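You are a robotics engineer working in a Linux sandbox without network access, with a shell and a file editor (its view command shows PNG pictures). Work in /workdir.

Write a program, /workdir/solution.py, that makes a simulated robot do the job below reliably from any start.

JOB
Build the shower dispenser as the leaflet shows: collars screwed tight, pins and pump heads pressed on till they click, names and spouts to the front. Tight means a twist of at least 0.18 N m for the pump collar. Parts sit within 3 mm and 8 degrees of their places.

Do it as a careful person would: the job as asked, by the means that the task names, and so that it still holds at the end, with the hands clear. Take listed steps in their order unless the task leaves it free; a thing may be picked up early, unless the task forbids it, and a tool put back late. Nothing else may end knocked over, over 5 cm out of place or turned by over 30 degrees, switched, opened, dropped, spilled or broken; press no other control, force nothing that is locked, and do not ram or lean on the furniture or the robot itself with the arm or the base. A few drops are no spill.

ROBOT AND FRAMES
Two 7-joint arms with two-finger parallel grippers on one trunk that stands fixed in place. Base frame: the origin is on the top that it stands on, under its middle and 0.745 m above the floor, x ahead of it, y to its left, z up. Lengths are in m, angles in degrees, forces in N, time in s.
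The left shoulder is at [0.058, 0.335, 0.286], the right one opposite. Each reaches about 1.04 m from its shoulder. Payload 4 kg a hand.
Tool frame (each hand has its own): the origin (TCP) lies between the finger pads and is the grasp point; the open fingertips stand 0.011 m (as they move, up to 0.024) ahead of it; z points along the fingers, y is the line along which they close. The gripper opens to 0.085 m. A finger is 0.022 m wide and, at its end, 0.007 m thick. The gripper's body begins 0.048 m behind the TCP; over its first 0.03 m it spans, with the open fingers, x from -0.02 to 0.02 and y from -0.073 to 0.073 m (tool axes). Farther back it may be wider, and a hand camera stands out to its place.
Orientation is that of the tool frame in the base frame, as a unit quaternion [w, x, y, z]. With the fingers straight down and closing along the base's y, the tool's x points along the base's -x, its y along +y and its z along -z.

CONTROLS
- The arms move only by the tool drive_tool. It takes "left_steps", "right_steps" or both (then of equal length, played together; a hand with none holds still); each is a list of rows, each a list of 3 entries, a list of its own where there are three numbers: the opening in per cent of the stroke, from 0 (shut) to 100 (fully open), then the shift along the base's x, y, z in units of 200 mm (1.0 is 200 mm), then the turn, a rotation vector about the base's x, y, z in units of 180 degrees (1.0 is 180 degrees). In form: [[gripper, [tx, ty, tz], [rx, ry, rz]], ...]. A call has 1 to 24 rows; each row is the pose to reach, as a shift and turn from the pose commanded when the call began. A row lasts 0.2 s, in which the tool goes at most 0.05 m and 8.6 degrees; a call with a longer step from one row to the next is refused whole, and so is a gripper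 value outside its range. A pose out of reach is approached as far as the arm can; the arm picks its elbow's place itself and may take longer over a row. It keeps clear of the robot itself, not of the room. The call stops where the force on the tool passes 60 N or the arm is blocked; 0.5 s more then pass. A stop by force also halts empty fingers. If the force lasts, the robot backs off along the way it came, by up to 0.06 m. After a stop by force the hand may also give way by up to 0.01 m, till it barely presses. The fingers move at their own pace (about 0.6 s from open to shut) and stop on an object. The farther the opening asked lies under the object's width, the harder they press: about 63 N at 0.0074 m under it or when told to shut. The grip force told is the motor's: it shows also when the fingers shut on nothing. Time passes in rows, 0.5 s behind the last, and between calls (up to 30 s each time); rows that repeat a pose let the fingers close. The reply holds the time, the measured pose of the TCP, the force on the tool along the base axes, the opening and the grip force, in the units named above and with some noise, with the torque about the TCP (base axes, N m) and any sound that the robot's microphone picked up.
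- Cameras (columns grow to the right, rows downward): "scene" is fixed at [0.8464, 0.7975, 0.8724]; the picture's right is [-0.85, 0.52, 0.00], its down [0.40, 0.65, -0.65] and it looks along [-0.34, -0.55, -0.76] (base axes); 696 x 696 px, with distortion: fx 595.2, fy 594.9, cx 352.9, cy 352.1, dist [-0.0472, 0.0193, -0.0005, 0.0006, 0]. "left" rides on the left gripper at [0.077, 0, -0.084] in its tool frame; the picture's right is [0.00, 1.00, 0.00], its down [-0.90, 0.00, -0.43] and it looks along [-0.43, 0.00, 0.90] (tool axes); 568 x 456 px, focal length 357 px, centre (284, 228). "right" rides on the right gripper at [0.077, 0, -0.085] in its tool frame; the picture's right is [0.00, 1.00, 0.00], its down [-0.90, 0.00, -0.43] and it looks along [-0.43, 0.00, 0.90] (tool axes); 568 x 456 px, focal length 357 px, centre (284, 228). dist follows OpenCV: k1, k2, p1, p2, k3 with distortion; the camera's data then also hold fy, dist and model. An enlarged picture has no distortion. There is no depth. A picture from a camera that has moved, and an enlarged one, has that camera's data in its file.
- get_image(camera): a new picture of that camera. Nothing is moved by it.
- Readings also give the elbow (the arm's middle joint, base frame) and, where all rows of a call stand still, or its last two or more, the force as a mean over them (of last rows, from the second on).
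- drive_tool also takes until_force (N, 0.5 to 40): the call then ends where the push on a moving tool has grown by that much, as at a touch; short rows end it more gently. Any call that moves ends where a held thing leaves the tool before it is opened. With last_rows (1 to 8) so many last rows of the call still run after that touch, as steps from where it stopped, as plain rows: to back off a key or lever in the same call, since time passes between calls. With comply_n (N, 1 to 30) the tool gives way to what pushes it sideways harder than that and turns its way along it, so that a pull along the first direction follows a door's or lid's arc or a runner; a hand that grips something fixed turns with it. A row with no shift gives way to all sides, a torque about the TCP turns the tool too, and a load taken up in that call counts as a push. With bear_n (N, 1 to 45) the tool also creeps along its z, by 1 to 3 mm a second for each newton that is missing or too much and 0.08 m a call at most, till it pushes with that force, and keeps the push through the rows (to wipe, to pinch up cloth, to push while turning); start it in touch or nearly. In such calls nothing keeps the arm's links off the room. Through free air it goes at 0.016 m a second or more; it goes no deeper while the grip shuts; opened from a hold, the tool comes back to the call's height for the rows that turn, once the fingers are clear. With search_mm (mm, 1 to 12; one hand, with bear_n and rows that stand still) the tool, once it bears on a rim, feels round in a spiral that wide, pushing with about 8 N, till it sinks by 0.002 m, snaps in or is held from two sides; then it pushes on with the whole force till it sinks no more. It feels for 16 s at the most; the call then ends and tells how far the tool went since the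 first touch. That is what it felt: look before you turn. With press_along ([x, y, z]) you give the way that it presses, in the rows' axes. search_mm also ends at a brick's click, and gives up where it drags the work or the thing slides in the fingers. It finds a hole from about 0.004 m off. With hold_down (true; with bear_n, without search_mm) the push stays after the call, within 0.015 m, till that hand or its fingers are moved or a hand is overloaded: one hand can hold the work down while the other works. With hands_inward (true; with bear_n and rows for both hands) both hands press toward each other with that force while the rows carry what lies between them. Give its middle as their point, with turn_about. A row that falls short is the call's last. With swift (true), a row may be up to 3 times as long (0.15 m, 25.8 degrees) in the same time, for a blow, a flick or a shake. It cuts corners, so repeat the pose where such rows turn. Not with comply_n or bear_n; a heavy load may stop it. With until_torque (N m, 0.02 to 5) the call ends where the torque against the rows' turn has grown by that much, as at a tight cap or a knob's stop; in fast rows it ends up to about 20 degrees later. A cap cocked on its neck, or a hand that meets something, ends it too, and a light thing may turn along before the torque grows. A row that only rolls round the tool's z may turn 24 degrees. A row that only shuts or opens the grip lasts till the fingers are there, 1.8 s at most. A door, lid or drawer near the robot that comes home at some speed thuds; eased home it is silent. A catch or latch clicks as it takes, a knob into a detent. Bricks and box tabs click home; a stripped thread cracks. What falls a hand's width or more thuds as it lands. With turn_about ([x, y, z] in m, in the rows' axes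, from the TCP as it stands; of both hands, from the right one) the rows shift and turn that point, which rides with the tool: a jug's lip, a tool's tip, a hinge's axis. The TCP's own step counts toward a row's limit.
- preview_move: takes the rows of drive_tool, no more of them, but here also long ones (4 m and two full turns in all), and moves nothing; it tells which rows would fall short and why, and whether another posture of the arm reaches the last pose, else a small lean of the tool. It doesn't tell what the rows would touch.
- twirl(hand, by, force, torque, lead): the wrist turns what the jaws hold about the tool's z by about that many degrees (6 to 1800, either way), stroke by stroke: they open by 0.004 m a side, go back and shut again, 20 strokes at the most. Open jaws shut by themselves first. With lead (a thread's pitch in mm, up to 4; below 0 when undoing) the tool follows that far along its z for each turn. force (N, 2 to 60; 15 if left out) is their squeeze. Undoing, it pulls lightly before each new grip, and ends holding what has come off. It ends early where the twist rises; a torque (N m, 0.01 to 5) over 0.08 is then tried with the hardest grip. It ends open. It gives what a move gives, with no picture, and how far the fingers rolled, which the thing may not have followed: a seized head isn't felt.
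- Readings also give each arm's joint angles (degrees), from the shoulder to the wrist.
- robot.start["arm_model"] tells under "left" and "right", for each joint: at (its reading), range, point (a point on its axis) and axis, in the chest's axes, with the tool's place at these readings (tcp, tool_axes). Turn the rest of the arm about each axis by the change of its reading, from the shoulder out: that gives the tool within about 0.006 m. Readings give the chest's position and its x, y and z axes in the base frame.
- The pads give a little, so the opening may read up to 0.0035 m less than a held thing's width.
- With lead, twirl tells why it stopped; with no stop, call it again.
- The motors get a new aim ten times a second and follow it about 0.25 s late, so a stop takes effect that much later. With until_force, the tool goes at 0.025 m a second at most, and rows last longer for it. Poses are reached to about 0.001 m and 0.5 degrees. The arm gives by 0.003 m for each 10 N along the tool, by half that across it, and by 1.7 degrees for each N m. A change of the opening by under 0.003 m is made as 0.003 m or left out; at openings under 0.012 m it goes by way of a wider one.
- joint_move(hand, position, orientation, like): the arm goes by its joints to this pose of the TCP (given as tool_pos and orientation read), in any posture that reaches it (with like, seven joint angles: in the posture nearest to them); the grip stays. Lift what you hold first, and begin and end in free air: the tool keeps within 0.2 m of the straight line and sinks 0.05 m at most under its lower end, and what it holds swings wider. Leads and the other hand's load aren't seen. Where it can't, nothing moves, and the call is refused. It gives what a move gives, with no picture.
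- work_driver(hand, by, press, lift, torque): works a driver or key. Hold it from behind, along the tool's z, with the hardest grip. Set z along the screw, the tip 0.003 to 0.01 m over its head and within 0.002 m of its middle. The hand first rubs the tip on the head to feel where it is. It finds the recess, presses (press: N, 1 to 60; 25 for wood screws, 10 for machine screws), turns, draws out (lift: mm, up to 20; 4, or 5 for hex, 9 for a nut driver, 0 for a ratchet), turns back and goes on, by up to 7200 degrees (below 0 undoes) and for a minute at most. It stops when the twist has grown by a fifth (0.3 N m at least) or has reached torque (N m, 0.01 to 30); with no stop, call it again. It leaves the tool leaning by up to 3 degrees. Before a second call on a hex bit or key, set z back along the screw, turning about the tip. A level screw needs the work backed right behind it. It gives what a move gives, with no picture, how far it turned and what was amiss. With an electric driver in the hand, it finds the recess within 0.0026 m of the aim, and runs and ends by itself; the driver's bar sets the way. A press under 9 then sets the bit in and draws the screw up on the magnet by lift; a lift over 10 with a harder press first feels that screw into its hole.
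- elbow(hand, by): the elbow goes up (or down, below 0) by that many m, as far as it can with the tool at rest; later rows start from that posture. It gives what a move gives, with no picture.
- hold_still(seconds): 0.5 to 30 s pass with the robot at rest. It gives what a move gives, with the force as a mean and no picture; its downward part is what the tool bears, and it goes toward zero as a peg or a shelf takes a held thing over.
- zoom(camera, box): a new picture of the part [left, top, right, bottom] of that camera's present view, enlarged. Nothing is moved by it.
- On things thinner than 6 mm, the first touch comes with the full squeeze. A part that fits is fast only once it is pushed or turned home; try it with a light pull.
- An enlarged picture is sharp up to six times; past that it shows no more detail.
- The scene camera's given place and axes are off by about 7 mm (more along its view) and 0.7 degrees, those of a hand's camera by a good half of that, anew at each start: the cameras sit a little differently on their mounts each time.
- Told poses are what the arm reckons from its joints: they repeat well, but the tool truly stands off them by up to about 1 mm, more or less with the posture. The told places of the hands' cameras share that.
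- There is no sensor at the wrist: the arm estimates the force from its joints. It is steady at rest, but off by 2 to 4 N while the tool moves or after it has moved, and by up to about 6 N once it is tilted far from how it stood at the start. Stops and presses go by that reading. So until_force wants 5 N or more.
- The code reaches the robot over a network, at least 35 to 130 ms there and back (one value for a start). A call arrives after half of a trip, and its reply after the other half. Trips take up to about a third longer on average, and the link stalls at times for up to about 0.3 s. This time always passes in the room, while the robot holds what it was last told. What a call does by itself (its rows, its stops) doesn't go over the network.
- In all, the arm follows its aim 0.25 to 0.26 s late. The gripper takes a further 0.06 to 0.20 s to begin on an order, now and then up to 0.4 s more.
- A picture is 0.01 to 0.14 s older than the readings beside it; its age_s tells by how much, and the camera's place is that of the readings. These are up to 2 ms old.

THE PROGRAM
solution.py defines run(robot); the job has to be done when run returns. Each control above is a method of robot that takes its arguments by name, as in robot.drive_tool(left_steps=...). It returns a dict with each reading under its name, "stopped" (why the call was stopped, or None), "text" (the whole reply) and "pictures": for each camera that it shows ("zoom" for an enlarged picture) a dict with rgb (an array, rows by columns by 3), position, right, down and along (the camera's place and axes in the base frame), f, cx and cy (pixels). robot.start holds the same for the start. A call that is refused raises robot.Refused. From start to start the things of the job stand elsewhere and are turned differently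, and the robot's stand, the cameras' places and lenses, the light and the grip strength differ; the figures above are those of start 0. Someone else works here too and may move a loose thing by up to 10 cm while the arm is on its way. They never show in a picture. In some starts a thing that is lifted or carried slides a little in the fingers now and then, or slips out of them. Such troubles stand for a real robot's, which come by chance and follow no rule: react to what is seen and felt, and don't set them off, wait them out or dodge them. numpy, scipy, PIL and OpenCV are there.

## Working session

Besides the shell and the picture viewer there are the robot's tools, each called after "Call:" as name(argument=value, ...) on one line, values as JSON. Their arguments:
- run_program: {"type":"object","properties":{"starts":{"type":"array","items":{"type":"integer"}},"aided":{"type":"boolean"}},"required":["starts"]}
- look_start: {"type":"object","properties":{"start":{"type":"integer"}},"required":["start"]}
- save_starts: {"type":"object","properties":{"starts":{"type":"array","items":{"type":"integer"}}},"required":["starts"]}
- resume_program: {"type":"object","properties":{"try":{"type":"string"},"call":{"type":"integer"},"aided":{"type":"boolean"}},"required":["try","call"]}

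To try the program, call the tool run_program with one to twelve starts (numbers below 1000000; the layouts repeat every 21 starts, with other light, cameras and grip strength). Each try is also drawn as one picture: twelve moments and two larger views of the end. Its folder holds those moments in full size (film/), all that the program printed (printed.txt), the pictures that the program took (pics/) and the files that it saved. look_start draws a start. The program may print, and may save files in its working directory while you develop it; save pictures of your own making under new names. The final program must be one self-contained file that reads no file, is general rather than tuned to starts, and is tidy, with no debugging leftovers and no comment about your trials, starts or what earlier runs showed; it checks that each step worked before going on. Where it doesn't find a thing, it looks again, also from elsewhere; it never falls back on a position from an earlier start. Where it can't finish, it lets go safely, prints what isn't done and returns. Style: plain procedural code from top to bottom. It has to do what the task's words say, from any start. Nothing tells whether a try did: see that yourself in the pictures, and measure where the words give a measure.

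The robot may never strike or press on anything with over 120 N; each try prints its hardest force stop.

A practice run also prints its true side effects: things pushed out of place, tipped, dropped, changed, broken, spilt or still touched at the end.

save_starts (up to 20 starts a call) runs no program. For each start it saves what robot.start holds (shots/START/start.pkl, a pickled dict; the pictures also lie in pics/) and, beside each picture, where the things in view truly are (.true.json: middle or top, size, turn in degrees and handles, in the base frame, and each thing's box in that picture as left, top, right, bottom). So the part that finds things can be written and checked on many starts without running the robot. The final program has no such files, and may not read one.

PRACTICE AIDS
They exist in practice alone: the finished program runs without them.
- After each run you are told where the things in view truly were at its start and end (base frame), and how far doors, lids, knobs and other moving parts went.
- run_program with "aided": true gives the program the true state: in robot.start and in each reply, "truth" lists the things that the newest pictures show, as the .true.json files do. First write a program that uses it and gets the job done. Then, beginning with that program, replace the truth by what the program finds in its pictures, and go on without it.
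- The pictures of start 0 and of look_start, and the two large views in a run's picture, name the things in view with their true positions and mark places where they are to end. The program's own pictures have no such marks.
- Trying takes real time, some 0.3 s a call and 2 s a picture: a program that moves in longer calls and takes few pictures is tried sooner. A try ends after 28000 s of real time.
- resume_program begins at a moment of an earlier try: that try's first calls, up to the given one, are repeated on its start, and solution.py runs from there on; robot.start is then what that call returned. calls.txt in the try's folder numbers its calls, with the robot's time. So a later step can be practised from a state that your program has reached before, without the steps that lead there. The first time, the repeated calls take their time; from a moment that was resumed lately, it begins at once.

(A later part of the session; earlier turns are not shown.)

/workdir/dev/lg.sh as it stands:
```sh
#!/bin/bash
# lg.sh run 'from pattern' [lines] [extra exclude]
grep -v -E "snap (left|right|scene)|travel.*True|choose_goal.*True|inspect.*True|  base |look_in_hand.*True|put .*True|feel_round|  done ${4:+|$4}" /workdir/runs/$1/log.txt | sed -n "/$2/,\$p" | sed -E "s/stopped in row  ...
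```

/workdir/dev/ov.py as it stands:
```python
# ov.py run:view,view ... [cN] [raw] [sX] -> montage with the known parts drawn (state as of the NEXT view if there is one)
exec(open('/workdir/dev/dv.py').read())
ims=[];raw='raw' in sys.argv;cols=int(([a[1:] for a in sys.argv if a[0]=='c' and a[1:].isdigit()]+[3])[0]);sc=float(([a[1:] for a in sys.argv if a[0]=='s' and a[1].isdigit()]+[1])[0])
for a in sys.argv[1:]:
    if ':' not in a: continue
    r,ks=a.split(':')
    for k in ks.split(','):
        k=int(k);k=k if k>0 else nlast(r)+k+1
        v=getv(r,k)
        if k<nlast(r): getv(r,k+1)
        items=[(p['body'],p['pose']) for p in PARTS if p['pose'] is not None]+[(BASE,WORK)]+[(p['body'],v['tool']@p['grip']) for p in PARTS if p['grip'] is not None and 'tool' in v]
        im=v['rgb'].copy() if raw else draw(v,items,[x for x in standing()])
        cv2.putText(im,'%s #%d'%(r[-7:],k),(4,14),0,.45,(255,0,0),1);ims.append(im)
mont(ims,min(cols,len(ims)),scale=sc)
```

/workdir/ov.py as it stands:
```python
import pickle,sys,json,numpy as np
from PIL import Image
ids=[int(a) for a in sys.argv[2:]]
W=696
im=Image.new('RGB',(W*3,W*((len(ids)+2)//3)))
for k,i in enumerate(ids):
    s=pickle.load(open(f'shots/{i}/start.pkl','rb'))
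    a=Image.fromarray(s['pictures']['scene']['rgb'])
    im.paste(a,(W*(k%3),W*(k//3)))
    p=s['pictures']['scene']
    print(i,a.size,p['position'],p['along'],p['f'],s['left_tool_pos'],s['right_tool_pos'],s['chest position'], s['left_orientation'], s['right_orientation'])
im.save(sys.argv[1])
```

Call:
run_program(starts=[0,1,4,6,9,16], aided=true)

```text
start 0: the program ran to its end; ended at 1176 s after 736 calls; force stops 0; side effects: none; picture: runs/019_start0/film.png
truly, at the start (base frame, m): refill bottle middle [0.4, 0.018, 0.064], turned 21.0 degrees; name plate middle [0.605, -0.079, 0.027], turned 90.0 degrees; dosing pump middle [0.4, 0.435, 0.078], turned 90.0 degrees; refill bottle middle [0.427, -0.202, 0.022], turned -21.0 degrees; name plate middle [0.605, 0.085, 0.027], turned 90.0 degrees; dosing pump middle [0.4, 0.517, 0.078], turned 90.0 degrees; refill bottle middle [0.4, 0.085, 0.064], turned 90.0 degrees; name plate middle [0.605, 0.003, 0.027], turned 90.0 degrees; dosing pump middle [0.4, 0.599, 0.078], turned 90.0 degrees; locking bar middle [0.59, 0.26, 0.025], turned 90.0 degrees; drip trough middle [0.468, 0.0, 0.02], turned 90.0 degrees; drip grid middle [0.572, -0.016, 0.023], turned -90.0 degrees; pump collar middle [0.482, 0.44, 0.022], turned -175.0 degrees; pump head middle [0.544, 0.435, 0.021], turned 90.0 degrees; pump collar middle [0.465, 0.517, 0.022], turned 90.0 degrees; pump head middle [0.544, 0.517, 0.021], turned 90.0 degrees
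truly, at the end (base frame, m): refill bottle middle [0.435, 0.198, 0.07], turned 0.0 degrees; name plate middle [0.465, 0.198, 0.039], turned 90.0 degrees; dosing pump middle [0.435, 0.197, 0.09], turned 35.0 degrees; refill bottle middle [0.434, 0.26, 0.07], turned -180.0 degrees; name plate middle [0.465, 0.26, 0.039], turned 90.0 degrees; dosing pump middle [0.435, 0.322, 0.09], turned 51.0 degrees; refill bottle middle [0.435, 0.322, 0.07], turned 90.0 degrees; name plate middle [0.465, 0.321, 0.039], turned 90.0 degrees; dosing pump middle [0.435, 0.26, 0.09], turned 1.0 degrees; locking bar middle [0.435, 0.26, 0.104], turned 90.0 degrees; drip trough middle [0.496, 0.259, 0.026], turned 90.0 degrees; drip grid middle [0.495, 0.259, 0.032], turned -90.0 degrees; pump collar middle [0.435, 0.322, 0.117], turned 136.0 degrees; pump head middle [0.454, 0.321, 0.153], turned 90.0 degrees; pump collar middle [0.434, 0.26, 0.117], turned 54.0 degrees; pump head middle [0.454, 0.197, 0.153], turned 89.0 degrees
The dispenser is built.

start 1: the program ran to its end; ended at 161 s after 86 calls; force stops 0; side effects: none; picture: runs/019_start1/film.png
truly, at the start (base frame, m): refill bottle middle [0.45, -0.047, 0.064], turned 90.0 degrees; name plate middle [0.655, -0.129, 0.027], turned 90.0 degrees; dosing pump middle [0.45, 0.385, 0.078], turned 90.0 degrees; refill bottle middle [0.486, -0.249, 0.022], turned -24.0 degrees; name plate middle [0.655, 0.035, 0.027], turned 90.0 degrees; dosing pump middle [0.45, 0.467, 0.078], turned 90.0 degrees; refill bottle middle [0.45, 0.035, 0.064], turned 90.0 degrees; name plate middle [0.655, -0.047, 0.027], turned 90.0 degrees; dosing pump middle [0.45, 0.549, 0.078], turned 90.0 degrees; locking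 bar middle [0.64, 0.21, 0.025], turned 90.0 degrees; drip trough middle [0.518, -0.05, 0.02], turned 90.0 degrees; drip grid middle [0.592, -0.05, 0.023], turned 90.0 degrees; pump collar middle [0.515, 0.385, 0.022], turned 90.0 degrees; pump head middle [0.594, 0.385, 0.021], turned 90.0 degrees; pump collar middle [0.497, 0.464, 0.022], turned -174.0 degrees; pump head middle [0.594, 0.467, 0.021], turned 90.0 degrees
truly, at the end (base frame, m): refill bottle middle [0.45, -0.047, 0.064], turned 90.0 degrees; name plate middle [0.655, -0.129, 0.027], turned 90.0 degrees; dosing pump middle [0.45, 0.385, 0.078], turned 90.0 degrees; refill bottle middle [0.486, -0.249, 0.022], turned -24.0 degrees; name plate middle [0.655, 0.035, 0.027], turned 90.0 degrees; dosing pump middle [0.45, 0.467, 0.078], turned 90.0 degrees; refill bottle middle [0.45, 0.035, 0.064], turned 90.0 degrees; name plate middle [0.655, -0.047, 0.027], turned 90.0 degrees; dosing pump middle [0.45, 0.549, 0.078], turned 90.0 degrees; locking bar middle [0.64, 0.21, 0.025], turned 90.0 degrees; drip trough middle [0.507, -0.001, 0.02], turned 90.0 degrees; drip grid middle [0.592, -0.05, 0.023], turned 90.0 degrees; pump collar middle [0.515, 0.385, 0.022], turned 90.0 degrees; pump head middle [0.594, 0.385, 0.021], turned 90.0 degrees; pump collar middle [0.497, 0.464, 0.022], turned -174.0 degrees; pump head middle [0.594, 0.467, 0.021], turned 90.0 degrees
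Stopped: no way was found to take the drip trough
Not done: drip trough, drip grid, green name plate, orange name plate, blue name plate, green bottle, orange bottle, blue bottle, locking bar, first pin, second pin, pump of the green bottle, pump of the orange bottle, pump of the blue bottle, collar of the green bottle, collar of the orange bottle, collar of the blue bottle, head of the green bottle, head of the orange bottle, head of the blue bottle

start 4: the program ran to its end; ended at 1282 s after 835 calls; force stops 0; side effects: none; picture: runs/019_start4/film.png
truly, at the start (base frame, m): refill bottle middle [0.216, -0.042, 0.064], turned 36.0 degrees; name plate middle [0.301, -0.272, 0.027], turned 45.0 degrees; dosing pump middle [0.52, 0.237, 0.078], turned 45.0 degrees; refill bottle middle [0.045, -0.184, 0.022], turned -81.0 degrees; name plate middle [0.417, -0.156, 0.027], turned 45.0 degrees; dosing pump middle [0.578, 0.295, 0.078], turned 45.0 degrees; refill bottle middle [0.279, 0.045, 0.064], turned -60.0 degrees; name plate middle [0.359, -0.214, 0.027], turned 45.0 degrees; dosing pump middle [0.636, 0.353, 0.078], turned 45.0 degrees; locking bar middle [0.53, -0.021, 0.025], turned 45.0 degrees; drip trough middle [0.26, -0.119, 0.02], turned 45.0 degrees; drip grid middle [0.313, -0.171, 0.023], turned 45.0 degrees; pump collar middle [0.566, 0.191, 0.022], turned 45.0 degrees; pump head middle [0.621, 0.135, 0.021], turned 45.0 degrees; pump collar middle [0.624, 0.249, 0.022], turned 45.0 degrees; pump head middle [0.679, 0.193, 0.021], turned 45.0 degrees
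truly, at the end (base frame, m): refill bottle middle [0.376, 0.044, 0.07], turned 45.0 degrees; name plate middle [0.398, 0.023, 0.039], turned 45.0 degrees; dosing pump middle [0.465, 0.132, 0.09], turned 32.0 degrees; refill bottle middle [0.421, 0.089, 0.07], turned 45.0 degrees; name plate middle [0.442, 0.067, 0.039], turned 45.0 degrees; dosing pump middle [0.42, 0.089, 0.09], turned 6.0 degrees; refill bottle middle [0.464, 0.132, 0.07], turned -45.0 degrees; name plate middle [0.485, 0.11, 0.039], turned 45.0 degrees; dosing pump middle [0.376, 0.044, 0.09], turned -36.0 degrees; locking bar middle [0.421, 0.088, 0.104], turned 45.0 degrees; drip trough middle [0.462, 0.045, 0.026], turned 45.0 degrees; drip grid middle [0.462, 0.045, 0.032], turned 45.0 degrees; pump collar middle [0.376, 0.044, 0.117], turned -12.0 degrees; pump head middle [0.433, 0.076, 0.153], turned 44.0 degrees; pump collar middle [0.464, 0.132, 0.117], turned 13.0 degrees; pump head middle [0.389, 0.031, 0.153], turned 44.0 degrees
The dispenser is built.

start 6: the program ran to its end; ended at 2132 s after 1169 calls; force stops 0; side effects: none; picture: runs/019_start6/film.png
truly, at the start (base frame, m): refill bottle middle [0.208, -0.047, 0.064], turned 17.0 degrees; name plate middle [0.301, -0.272, 0.027], turned 45.0 degrees; dosing pump middle [0.52, 0.237, 0.078], turned 45.0 degrees; refill bottle middle [0.075, -0.214, 0.022], turned 66.0 degrees; name plate middle [0.417, -0.156, 0.027], turned 45.0 degrees; dosing pump middle [0.578, 0.295, 0.078], turned 45.0 degrees; refill bottle middle [0.26, 0.018, 0.064], turned 88.0 degrees; name plate middle [0.359, -0.214, 0.027], turned 45.0 degrees; dosing pump middle [0.636, 0.353, 0.078], turned 45.0 degrees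; locking bar middle [0.53, -0.021, 0.025], turned 45.0 degrees; drip trough middle [0.26, -0.119, 0.02], turned 45.0 degrees; drip grid middle [0.313, -0.171, 0.023], turned 45.0 degrees; pump collar middle [0.566, 0.191, 0.022], turned 45.0 degrees; pump head middle [0.623, 0.154, 0.021], turned -170.0 degrees; pump collar middle [0.624, 0.249, 0.022], turned 45.0 degrees; pump head middle [0.679, 0.193, 0.021], turned 45.0 degrees
truly, at the end (base frame, m): refill bottle middle [0.376, 0.045, 0.07], turned 45.0 degrees; name plate middle [0.398, 0.024, 0.039], turned 45.0 degrees; dosing pump middle [0.376, 0.045, 0.09], turned 13.0 degrees; refill bottle middle [0.421, 0.089, 0.07], turned 45.0 degrees; name plate middle [0.443, 0.068, 0.039], turned 45.0 degrees; dosing pump middle [0.421, 0.089, 0.09], turned 0.0 degrees; refill bottle middle [0.464, 0.133, 0.07], turned 135.0 degrees; name plate middle [0.486, 0.111, 0.039], turned 45.0 degrees; dosing pump middle [0.465, 0.133, 0.09], turned 31.0 degrees; locking bar middle [0.421, 0.089, 0.104], turned 45.0 degrees; drip trough middle [0.464, 0.047, 0.026], turned 45.0 degrees; drip grid middle [0.463, 0.048, 0.032], turned 45.0 degrees; pump collar middle [0.376, 0.045, 0.117], turned -2.0 degrees; pump head middle [0.389, 0.032, 0.153], turned 45.0 degrees; pump collar middle [0.421, 0.089, 0.117], turned 20.0 degrees; pump head middle [0.434, 0.076, 0.153], turned 45.0 degrees
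The dispenser is built.

start 9: the program ran to its end; ended at 1569 s after 911 calls; force stops 0; side effects: none; picture: runs/019_start9/film.png
truly, at the start (base frame, m): refill bottle middle [0.214, -0.069, 0.064], turned 45.0 degrees; name plate middle [0.301, -0.272, 0.027], turned 45.0 degrees; dosing pump middle [0.52, 0.237, 0.078], turned 45.0 degrees; refill bottle middle [0.048, -0.089, 0.022], turned 61.0 degrees; name plate middle [0.417, -0.156, 0.027], turned 45.0 degrees; dosing pump middle [0.578, 0.295, 0.078], turned 45.0 degrees; refill bottle middle [0.294, 0.054, 0.064], turned -39.0 degrees; name plate middle [0.359, -0.214, 0.027], turned 45.0 degrees; dosing pump middle [0.636, 0.353, 0.078], turned 45.0 degrees; locking bar middle [0.53, -0.021, 0.025], turned 45.0 degrees; drip trough middle [0.26, -0.119, 0.02], turned 45.0 degrees; drip grid middle [0.313, -0.171, 0.023], turned 45.0 degrees; pump collar middle [0.542, 0.193, 0.022], turned 31.0 degrees; pump head middle [0.621, 0.135, 0.021], turned 45.0 degrees; pump collar middle [0.624, 0.249, 0.022], turned 45.0 degrees; pump head middle [0.679, 0.193, 0.021], turned 45.0 degrees
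truly, at the end (base frame, m): refill bottle middle [0.376, 0.044, 0.07], turned 45.0 degrees; name plate middle [0.398, 0.022, 0.039], turned 45.0 degrees; dosing pump middle [0.465, 0.132, 0.09], turned 27.0 degrees; refill bottle middle [0.42, 0.088, 0.07], turned 135.0 degrees; name plate middle [0.442, 0.066, 0.039], turned 45.0 degrees; dosing pump middle [0.42, 0.088, 0.09], turned 0.0 degrees; refill bottle middle [0.465, 0.131, 0.07], turned 45.0 degrees; name plate middle [0.486, 0.11, 0.039], turned 45.0 degrees; dosing pump middle [0.376, 0.044, 0.09], turned 0.0 degrees; locking bar middle [0.42, 0.087, 0.104], turned 45.0 degrees; drip trough middle [0.463, 0.045, 0.026], turned 45.0 degrees; drip grid middle [0.464, 0.044, 0.032], turned 45.0 degrees; pump collar middle [0.42, 0.088, 0.117], turned 106.0 degrees; pump head middle [0.433, 0.074, 0.153], turned 45.0 degrees; pump collar middle [0.465, 0.131, 0.117], turned 34.0 degrees; pump head middle [0.389, 0.03, 0.153], turned 44.0 degrees
The dispenser is built.

start 16: the program ran to its end; ended at 1131 s after 763 calls; force stops 0; side effects: none; picture: runs/019_start16/film.png
truly, at the start (base frame, m): refill bottle middle [0.25, -0.104, 0.064], turned 45.0 degrees; name plate middle [0.337, -0.307, 0.027], turned 45.0 degrees; dosing pump middle [0.555, 0.202, 0.078], turned 45.0 degrees; refill bottle middle [0.148, -0.174, 0.064], turned 136.0 degrees; name plate middle [0.453, -0.191, 0.027], turned 45.0 degrees; dosing pump middle [0.613, 0.26, 0.078], turned 45.0 degrees; refill bottle middle [0.32, 0.013, 0.064], turned 146.0 degrees; name plate middle [0.395, -0.249, 0.027], turned 45.0 degrees; dosing pump middle [0.671, 0.317, 0.078], turned 45.0 degrees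; locking bar middle [0.566, -0.057, 0.025], turned 45.0 degrees; drip trough middle [0.296, -0.154, 0.02], turned 45.0 degrees; drip grid middle [0.348, -0.206, 0.023], turned 45.0 degrees; pump collar middle [0.601, 0.156, 0.022], turned 45.0 degrees; pump head middle [0.663, 0.116, 0.021], turned -122.0 degrees; pump collar middle [0.676, 0.206, 0.022], turned 141.0 degrees; pump head middle [0.715, 0.158, 0.021], turned 45.0 degrees
truly, at the end (base frame, m): refill bottle middle [0.412, 0.01, 0.07], turned 45.0 degrees; name plate middle [0.434, -0.012, 0.039], turned 45.0 degrees; dosing pump middle [0.456, 0.053, 0.09], turned 38.0 degrees; refill bottle middle [0.456, 0.053, 0.07], turned 135.0 degrees; name plate middle [0.477, 0.032, 0.039], turned 45.0 degrees; dosing pump middle [0.412, 0.01, 0.09], turned 14.0 degrees; refill bottle middle [0.5, 0.097, 0.07], turned 135.0 degrees; name plate middle [0.521, 0.076, 0.039], turned 45.0 degrees; dosing pump middle [0.5, 0.097, 0.09], turned 31.0 degrees; locking bar middle [0.456, 0.053, 0.104], turned 45.0 degrees; drip trough middle [0.499, 0.01, 0.026], turned 45.0 degrees; drip grid middle [0.5, 0.011, 0.032], turned 45.0 degrees; pump collar middle [0.456, 0.053, 0.117], turned 8.0 degrees; pump head middle [0.426, -0.003, 0.153], turned 46.0 degrees; pump collar middle [0.412, 0.01, 0.117], turned 109.0 degrees; pump head middle [0.513, 0.084, 0.153], turned 45.0 degrees
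The dispenser is built.
```

View /workdir/runs/019_start0/film.png

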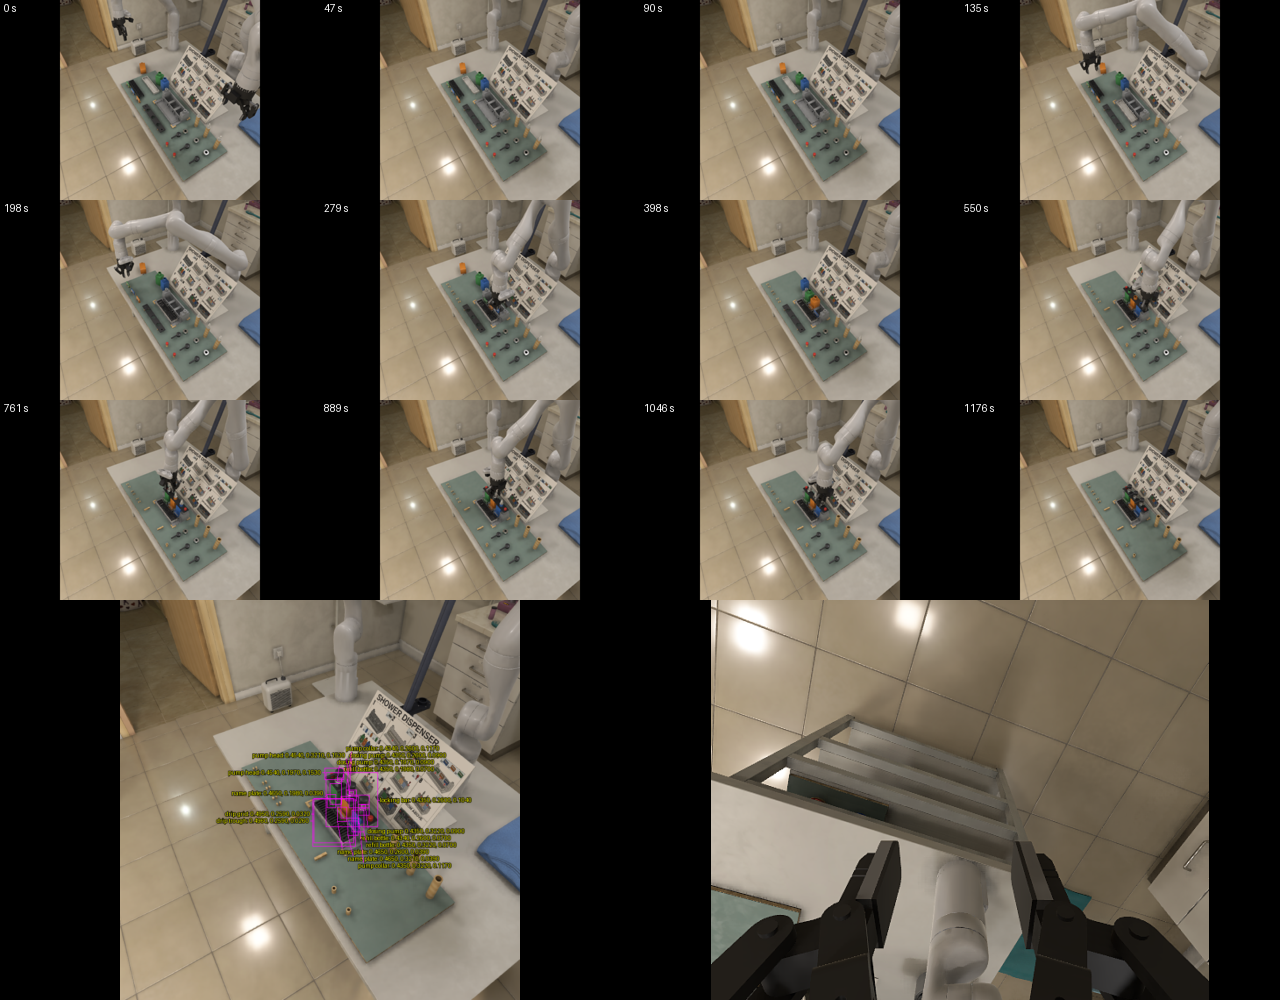

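```bash
cd /workdir; cp solution.py /workdir/dev/sol_019.py; dev/lg.sh 019_start1 '=====' 60; cat runs/019_start0/printed.txt | tail -5; ls runs/019_start0 | grep -v pkl
```

```text
 52 46.1 ===== drip trough
 52 46.1 plan drip trough ('left', '3.2', 19.0, 'W[ 53.5 -272.6 31.9 -179.9 -0. -90. ]', 'W[ 80.9 -12. 37.9 -180. 0. -90. ]', '0.0', False)
 57 102.2 inspected 0.99 way0 W[ 32.8 -260.4 0. -0.1 -0. 0. ]
 58 102.2 plan drip trough ('left', '2.7', 19.0, 'W[ 53.3 -272.4 31.9 -180. -0.1 -90. ]', 'W[ 80.9 -12. 37.9 -180. 0. -90. ]', '0.0', False)
 59 104.9 MOVED drive_tool drip trough [ 33. -260. 8.] -> [ 22. -211. 8.] tilt 0 0 yaw 90.0 90.0 in tool [-48. 11. -41.] dist 87
 60 107.1 ## drive_tool {'stopped': 'the force on the tool changed by as much as was asked; the commanded pose now li'} [0.7, -0.8, 0.6] 0.01 0.9
 62 109.2 take drip trough leg -> False
 62 109.2 plan drip trough ('left', '3.7', 19.0, 'W[ 53.2 -248.4 31.9 180. 0.1 90. ]', 'W[ 80.9 12. 37.9 180. 0. 90. ]', '0.0', False)
 67 122.0 TRUTH unknown drip trough [ 22. -211. 8.] 90.0 0 off 51
 67 122.0 recognise drip trough left [517.92 -50.85 20.02] 12 -> (0.69,way2,W[ 26.2 -240.9 22. 0.8 90. -2.2])
 67 122.0 recognise_anyhow drip trough left [517.92 -50.85 20.02] -> (0.91,way-1,W[ 22.5 -224. 19.1 -170.6 2.8 -2.8]) cpu5.0
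 67 122.0 inspected 0.90 way-1 W[ 22.5 -224. 19.1 -170.6 2.8 -2.8]
 68 122.0 plan drip trough None
 71 140.2 look_from [507.39 -13.08 23.22] 220 0 -> left
 73 141.3 recognise drip trough left [507.39 -13.08 23.22] 12 -> (1.00,way0,W[ 22.2 -210.6 -0.2 0. 0.1 -0.3])
 73 141.3 inspected 0.99 way0 W[ 22.2 -210.6 -0.2 0. 0.1 -0.3]
 74 141.3 plan drip trough None cpu1.1
 77 149.1 look_from [507.36 -1.08 19.8 ] 220 3 -> left
 79 150.3 inspected 0.99 way0 W[ 22.7 -210.8 -0.1 0. 0.1 -0.3]
 80 150.3 plan drip trough None cpu1.1
 82 153.1 REFUSED joint_move it found no way there; nothing moved
 84 160.2 END cpu 60.41
The dispenser is built.
calls.txt
film
film.png
log.txt
pics
printed.txt
solution.py
texts.txt
```

```bash
cd /workdir; grep -n snap runs/019_start1/log.txt | tail -8; n=$(ls runs/019_start1/v*.pkl | wc -l); python dev/ov.py 019_start1:$((n-6)),$((n-5)),$((n-3)),$((n-1)) c2 s0.9
```

```text
114:  58  102.2  snap left #34 f357
121:  67  122.0   snap left #35 f375
127:  68  122.0  snap left #36 f357
131:  73  141.3   snap left #37 f371
135:  74  141.3  snap left #38 f357
139:  79  150.3   snap left #39 f357
142:  80  150.3  snap left #40 f357
147:  86  161.2  snap scene #41 f2742
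```

View /workdir/m.png

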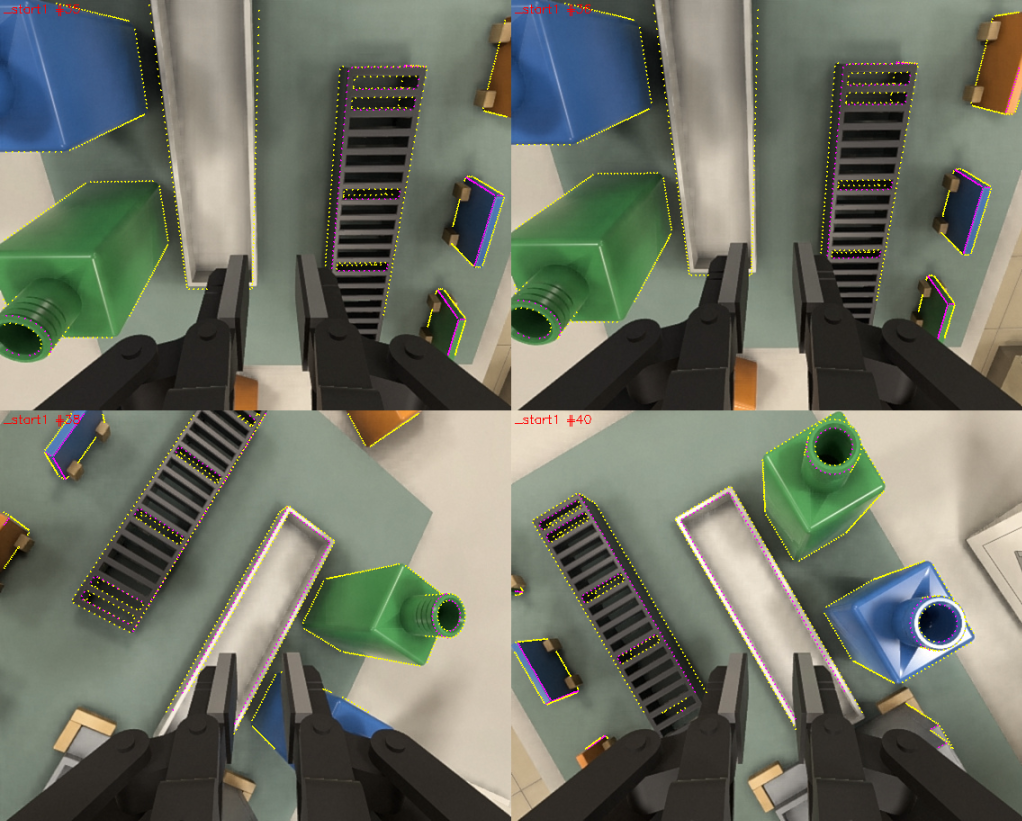

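```bash
cd /workdir; dev/lg.sh 019_start0 '===== drip trough' 400 'inspected (0.9|1.0)|take .*True|stroke|plan ' | cut -c1-135 | head -120
```

```text
 53 48.5 ===== drip trough
 59 102.3 review blue name plate 0.65 (2.42, 0.10)
 72 120.4 ## drive_tool {'stopped': 'the force on the tool changed by as much as was asked; the commanded pose now li'} [-1.2, -0.4, 1.
 72 120.4 short 3.96
 73 121.8 MOVED drive_tool drip trough [61. -1. 18.] -> [61. -0. 14.] tilt 0 0 yaw 90.0 90.0 in tool [-2. 1. 4.] dist 50
 81 127.7 measured W[60.6 -0.6 6. -0.3 -0. 0.1] 0.98
 81 127.7 ===== drip grid
 87 136.9 inspected 0.88 way0 W[ 136.6 -276.1 -1.1 0. 0.1 -0.1]
 89 139.9 MOVED drive_tool drip grid [ 137. -276. 10.] -> [ 76. -298. 10.] tilt 0 0 yaw -90.0 -93.0 in tool [ 23. 60. -40.] dist 81
 90 141.9 MOVED drive_tool drip grid [ 76. -298. 10.] -> [ 74. -299. 10.] tilt 0 0 yaw -93.0 -93.0 in tool [ 1. 2. -30.] dist 67
 94 146.3 take drip grid leg -> False
 99 159.9 TRUTH unknown drip grid [ 74. -299. 10.] -93.0 0 off 67
 99 159.9 recognise drip grid left [571.69 -16.03 26.91] 12 -> (0.00,None,None)
 99 159.9 inspected 0.00 way0 W[ 141.6 -276.9 -1.1 0. 0. 4.4]
 101 159.9 recognise drip grid left [509.96 -38.56 27. ] 30 -> (0.96,way0,W[ 73.4 -298.3 -0.8 -0.2 0. 177.5]) cpu1.3
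 101 159.9 seek drip grid left arr(15, 3) 0.72 True -> True cpu1.7
 101 159.9 inspect drip grid left -> False cpu2.2
 118 183.1 short 6.27
 119 184.1 MOVED drive_tool drip grid [61. -2. 26.] -> [61. -2. 20.] tilt 0 0 yaw -90.0 -90.0 in tool [-0. -0. 6.] dist 31
 127 190.0 measured W[ 61. -0.3 9.3 -0.2 -0.7 -179.8] 0.93
 127 190.0 ===== green name plate
 147 218.3 short 2.50
 148 219.6 MOVED drive_tool name plate [ 30. -63. 29.] -> [ 30. -62. 27.] tilt 1 0 yaw 90.0 90.0 in tool [1. 0. 2.] dist 32
 156 225.3 measured W[ 29.8 -61.6 11.6 0.1 -0. 0.1] 0.89
 156 225.3 ===== orange name plate
 175 249.6 short 1.63
 176 250.9 MOVED drive_tool name plate [30. -1. 29.] -> [30. -0. 27.] tilt 0 0 yaw 90.0 90.0 in tool [1. 0. 2.] dist 32
 184 256.9 measured W[29.9 0.6 12.2 0.1 0. -0. ] 0.94
 184 256.9 ===== blue name plate
 204 283.4 short 2.64
 205 284.8 MOVED drive_tool name plate [30. 61. 29.] -> [30. 60. 27.] tilt 0 0 yaw 90.0 90.0 in tool [-1. 0. 2.] dist 32
 213 290.6 measured W[29.6 62.5 13.6 1.1 0.3 0.2] 0.90
 213 290.6 ===== green bottle
 224 306.6 MOVED drive_tool refill bottle [ -35. -243. 53.] -> [ -35. -243. 58.] tilt 0 0 yaw 21.0 21.0 in tool [-0. 0. 7.] dist 33
 225 307.5 MOVED drive_tool refill bottle [ -35. -243. 58.] -> [ -35. -243. 68.] tilt 0 1 yaw 21.0 21.0 in tool [ 0. -0. 3.] dist 36
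 230 313.9 TRUTH unknown refill bottle [ -0. -63. 143.] 0.0 1 off 9
 233 320.3 short 0.05
 242 327.7 measured W[ 0.2 -62.3 6. -0.2 -0.1 -0.3] 0.96
 242 327.7 ===== orange bottle
 256 359.3 REFUSED joint_move it found no way there; nothing moved
 264 379.7 short 0.24
 273 386.6 measured W[-0.5 1.1 5.9 -0.2 -0.2 90.2] 0.97
 273 386.6 ===== blue bottle
 286 412.6 MOVED drive_tool refill bottle [ -36. -174. 63.] -> [ -36. -174. 71.] tilt 0 0 yaw 90.0 90.0 in tool [-0. -0. 5.] dist 31
 294 425.2 ## drive_tool {'stopped': 'the force on the tool changed by as much as was asked; the commanded pose now l'} [-0.3, -2.2, 0.
 295 444.8 ## drive_tool {'the left tool went since the first touch': [-0.00, 0.0, -0.00]} [-1.0, -3.0, 7.4] 0.04 30.8
 295 444.8 short -1.46
 305 453.0 measured W[ 0.2 61.3 5.8 -0.1 -0. 0.1] 0.93
 305 453.0 ===== locking bar
 323 477.2 short 0.02
 332 484.0 measured W[-0.3 0.8 88.3 -0.2 -0.6 -0.1] 0.97
 332 484.0 ===== first pin
 350 509.1 ## drive_tool {'stopped': 'the force on the tool changed by as much as was asked; the commanded pose now li'} [1.2, -1.1, -2
 356 514.0 ## drive_tool {'heard': 'snap'} [-5.0, 0.3, 21.8] 0.01 51.9
 357 514.9 push_home left 50 -> True
 357 514.9 short -0.44
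 366 521.9 measured W[ 0.4 -100.4 95. -0.2 0.5 -60.4] 0.96
 366 521.9 ===== second pin
 384 547.2 ## drive_tool {'stopped': 'the force on the tool changed by as much as was asked; the commanded pose now li'} [1.7, -1.4, -4
 390 552.2 ## drive_tool {'heard': 'snap'} [-4.7, 1.0, 23.2] 0.01 52.2
 391 553.0 push_home left 50 -> True
 391 553.0 short 0.09
 400 560.2 measured W[ 0.1 100.4 95.2 0.3 -0.5 -60.6] 0.97
 400 560.2 ===== pump green bottle
 418 587.5 short -0.68
 427 594.2 measured W[ 0.6 -61.9 111.2 -0.3 -0.2 -59.8] 0.96
 427 594.2 ===== pump orange bottle
 445 622.5 short -0.11
 454 629.4 measured W[ -0.6 -0.4 110.9 -0.4 -0.4 -90. ] 0.96
 454 629.4 ===== pump blue bottle
 472 657.5 short -0.34
 481 664.3 measured W[ -0.4 62. 111.7 -0.2 -0. -29.9] 0.96
 481 664.3 ===== collar green bottle
 486 671.4 inspected 0.89 way0 W[ 32.1 340.9 -0.2 0.1 0. -1.4]
 499 690.1 ## drive_tool {'stopped': 'the force on the tool changed by as much as was asked; the commanded pose now l'} [0.0, -0.6, 2.3
 500 693.6 ## drive_tool {'stopped': 'SANK, 'the left tool went since the first touch': [-0.00, 0.00, -0.01]} [-1.2, -1.1, 1.3] 0.02 61
 500 693.6 short 5.89
 511 702.4 measured W[ -0.8 -63. 102. 0.3 -0.1 -90.6] 0.94
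 512 704.2 come_upright collar green bottle 108.70 42 -> (left,W[ -0.9 -63. 130.6 180. -0. -120. ]) cpu1.0
 521 757.0 MOVED twirl dosing pump [ -0. -61. 79.] -> [ 1. -63. 79.] tilt 0 0 yaw 33.0 34.0 in tool [ 2. 1. -1.] dist 52
 529 799.8 tighten collar green bottle -> None cpu1.1
 535 803.5 measured W[ 0.1 -62.2 96.2 -0. 0.5 -90.4] 0.88
 535 803.5 ===== collar orange bottle
 539 809.9 inspected 0.87 way0 W[ 30.6 257.5 0.1 -0. 0. -9.7]
 552 830.0 ## drive_tool {'stopped': 'the force on the tool changed by as much as was asked; the commanded pose now l'} [-1.2, -2.6, 1.
 552 830.0 short 6.72
 563 838.7 measured W[ -0.7 0.3 102.1 0.1 0.6 -29.6] 0.90
 564 840.5 come_upright collar orange bottle 108.70 42 -> (left,W[ -0.5 0.1 130.7 179.9 -0.1 30. ]) cpu1.0
 575 901.9 MOVED twirl dosing pump [-1. 1. 79.] -> [-0. -1. 79.] tilt 0 0 yaw 0.0 1.0 in tool [ 2. 0. -1.] dist 51
 581 933.1 tighten collar orange bottle -> None cpu1.2
 587 936.8 measured W[ 0.1 -0.2 96. 0.3 1.2 -28.1] 0.89
 587 936.8 ===== collar blue bottle
 591 942.5 inspected 0.87 way0 W[ 47.7 180. -0. -0. 0.2 4.3]
 604 961.2 ## drive_tool {'stopped': 'the force on the tool changed by as much as was asked; the commanded pose now l'} [-0.3, -1.4, 1.
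 604 961.2 short 6.45
 615 970.0 measured W[ -0.4 62.8 101.6 -0.1 0.7 -28.7] 0.93
 616 971.8 come_upright collar blue bottle 108.70 42 -> (left,W[ -0.1 62.7 130.7 -179.9 0.1 0. ])
 633 1064.5 tighten collar blue bottle -> None cpu1.0
 639 1068.1 measured W[ -0.4 61.7 96.6 -0.2 1.2 -27.1] 0.86
 639 1068.1 ===== head green bottle
 656 1091.8 ## drive_tool {'stopped': 'the force on the tool changed by as much as was asked; the commanded pose now li'} [-0.6, -1.8, 
 659 1094.3 ## drive_tool {'heard': 'snap'} [-4.0, -1.4, 13.8] 0.02 48.9
 660 1095.1 push_home left 50 -> True
 660 1095.1 short 1.71
 669 1102.0 measured W[ 0.6 -63.1 133.6 0.4 1.1 -0.8] 0.91
 669 1102.0 ===== head orange bottle
 686 1125.8 ## drive_tool {'stopped': 'the force on the tool changed by as much as was asked; the commanded pose now li'} [-2.2, 0.0, 1
 691 1130.0 ## drive_tool {'heard': 'snap'} [-4.7, -1.3, 24.0] 0.02 49.4
 692 1130.8 MOVED drive_tool refill bottle [ 1. -0. 58.] -> [-1. -0. 58.] tilt 0 0 yaw -180.0 -180.0 in tool [-0. 0. 0.] dist 102
 692 1130.8 push_home left 50 -> True
 692 1130.8 short -0.12
 701 1137.5 measured W[ -0.1 -0.7 133.4 -0.1 0.4 -0. ] 0.92
 701 1137.5 ===== head blue bottle
 718 1159.8 ## drive_tool {'stopped': 'the force on the tool changed by as much as was asked; the commanded pose now li'} [-1.4, -2.1, 
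 723 1163.9 ## drive_tool {'heard': 'snap'} [-5.9, -2.7, 26.1] 0.02 49.1
 724 1164.7 push_home left 50 -> True
 724 1164.7 short -0.51
 733 1171.6 measured W[ -0.3 61.9 132.8 -0.5 1.3 -0.3] 0.95
 734 1175.1 END cpu 97.28
```

```bash
cd /workdir; grep -E "twirl|stroke" runs/019_start0/log.txt | cut -c1-210 | head -18; for s in 0 4 6 9 16; do grep -E "## twirl.*stopped" runs/019_start$s/log.txt | cut -c1-230; done; grep -A12 -m1 "twirl" runs/019_start0/texts.txt | cut -c1-250
```

```text
 515  720.1   ## twirl {'fingers rolled': 120.0, 'strokes': 2} [-0.1, -1.6, 0.0] 0.0446 0.1
 515  720.1   stroke [ -1.7  26.9 -28.9 108.8  17.   48.6  56.7] [   0.53  -60.85  133.86 -179.75    0.25  -92.84]
 517  732.3   ## twirl {'fingers rolled': 120.0, 'strokes': 2} [-0.3, 0.0, 0.7] 0.0446 0.1
 517  732.3   stroke [ -1.8  27.1 -29.1 108.8  17.5  48.6  59.6] [   1.14  -60.85  132.67 -179.77    0.43  -96.25]
 519  744.5   ## twirl {'fingers rolled': 120.0, 'strokes': 2} [0.9, -1.3, 0.6] 0.0446 0.1
 519  744.5   stroke [ -1.7  26.9 -28.8 109.4  17.2  47.9  60.3] [  -0.35  -60.44  131.46 -179.6     0.28  -96.57]
 521  757.0   ## twirl {'fingers rolled': 120.0, 'strokes': 2} [-0.7, -2.1, -0.3] 0.0449 0.0
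 521  757.0   MOVED twirl dosing pump [ -0. -61.  79.] -> [  1. -63.  79.] tilt 0 0 yaw 33.0 34.0 in tool [ 2.  1. -1.] dist 52
 521  757.0   stroke [ -1.4  27.2 -28.4 108.9  17.   48.4  60.4] [   0.35  -60.44  130.96 -179.94    0.43  -96.57]
 523  769.3   ## twirl {'fingers rolled': 120.0, 'strokes': 2} [-1.3, -1.6, 0.4] 0.0446 0.1
 523  769.3   stroke [ -0.8  27.  -27.8 109.2  16.9  47.9  59.8] [   0.25  -61.24  130.46 -179.69    0.52  -95.92]
 525  781.7   ## twirl {'fingers rolled': 120.0, 'strokes': 2} [-0.6, -1.0, 0.8] 0.0446 0.0
 525  781.7   stroke [ -0.5  27.1 -27.5 109.1  17.   47.8  59.8] [   1.06  -61.04  129.47 -179.69    0.52  -96.09]
 527  797.8   ## twirl {'stopped': 'the twist at the wrist rose to the torque asked for', 'fingers rolled': 2.0, 'strokes': 2} [-1.1, -0.5, 1.4] 0.0446 0.1
 527  797.8   stroke [ 19.2  23.7   0.5 110.5  -1.3  45.5 -31.3] [ -0.55 -62.74 130.55 179.27  -0.39  13.19]
 567  852.6   ## twirl {'fingers rolled': 120.0, 'strokes': 2} [-1.0, -1.4, 1.0] 0.0449 0.1
 567  852.6   stroke [ -7.5  24.3 -24.  111.8  13.3  46.6  46.9] [ -0.41  -0.38 133.6  179.76  -0.02 -70.93]
 569  864.5   ## twirl {'fingers rolled': 120.0, 'strokes': 2} [-0.9, -1.7, 0.6] 0.0439 0.2
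 527  797.8   ## twirl {'stopped': 'the twist at the wrist rose to the torque asked for', 'fingers rolled': 2.0, 'strokes': 2} [-1.1, -0.5, 1.4] 0.0446 0.1
 579  930.8   ## twirl {'stopped': 'the twist at the wrist rose to the torque asked for', 'fingers rolled': 2.0, 'strokes': 2} [-0.3, -0.3, 1.8] 0.0439 0.1
 631 1062.3   ## twirl {'stopped': 'the twist at the wrist rose to the torque asked for', 'fingers rolled': 11.0, 'strokes': 2} [-1.0, -2.2, 1.2] 0.0446 0.0
 605  893.9   ## twirl {'stopped': 'the twist at the wrist rose to the torque asked for', 'fingers rolled': 2.0, 'strokes': 2} [0.0, 0.8, 0.7] 0.0439 0.1
 657 1024.8   ## twirl {'stopped': 'the twist at the wrist rose to the torque asked for', 'fingers rolled': 11.0, 'strokes': 2} [1.2, -0.1, 0.8] 0.0439 0.1
 709 1152.1   ## twirl {'stopped': 'the twist at the wrist rose to the torque asked for', 'fingers rolled': 12.0, 'strokes': 2} [0.2, -0.2, -0.7] 0.0445 0.1
 957 1726.2   ## twirl {'stopped': 'the twist at the wrist rose to the torque asked for', 'fingers rolled': 11.0, 'strokes': 2} [-2.4, 0.3, 2.0] 0.0448 0.0
1010 1875.4   ## twirl {'stopped': 'the twist at the wrist rose to the torque asked for', 'fingers rolled': 2.0, 'strokes': 2} [-1.5, 0.7, 0.0] 0.0445 0.1
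1062 2007.8   ## twirl {'stopped': 'the twist at the wrist rose to the torque asked for', 'fingers rolled': 11.0, 'strokes': 2} [-0.4, 0.4, 0.0] 0.0448 0.0
 621  910.8   ## twirl {'stopped': 'the twist at the wrist rose to the torque asked for', 'fingers rolled': 11.0, 'strokes': 2} [1.0, 0.6, 1.4] 0.0448 0.1
 751 1312.5   ## twirl {'stopped': 'the twist at the wrist rose to the torque asked for', 'fingers rolled': 22.0, 'strokes': 2} [-0.1, -3.0, -0.4] 0.0445 0.0
 805 1456.2   ## twirl {'stopped': 'the twist at the wrist rose to the torque asked for', 'fingers rolled': 11.0, 'strokes': 2} [1.4, -1.4, 0.7] 0.0445 0.0
 549  748.7   ## twirl {'stopped': 'the twist at the wrist rose to the torque asked for', 'fingers rolled': 12.0, 'strokes': 2} [2.0, -0.5, 0.9] 0.0444 0.1
 602  880.0   ## twirl {'stopped': 'the twist at the wrist rose to the torque asked for', 'fingers rolled': 11.0, 'strokes': 2} [1.9, -0.1, 1.8] 0.0448 0.0
 654 1008.8   ## twirl {'stopped': 'the twist at the wrist rose to the torque asked for', 'fingers rolled': 11.0, 'strokes': 2} [0.8, -0.7, -0.9] 0.0444 0.1
515 twirl {'hand': 'left', 'by': 120, 'force': 20, 'torque': 0.3, 'lead': 3.0} time_s: 720.1
left_tool_pos: [0.4349, 0.1987, 0.1462]
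left_orientation: [0.0, -0.691, 0.723, 0.001]
left_ft_force: [-0.1, -1.6, 0.0]
left_mean force: [-0.11, -1.47, -0.06]
left_moment: [0.01, -0.06, 0.12]
left_gripper_width: 0.0446
left_gripper_force: 0.1
left_joint angles: [-1.7, 26.9, -28.9, 108.8, 17.0, 48.6, 56.7]
left_elbow: [0.247, 0.3419, 0.6628]
right_tool_pos: [0.1766, -0.6494, 0.4297]
right_orientation: [0.001, 0.82, -0.572, 0.0]
right_ft_force: [0.7, 0.7, -1.2]
```

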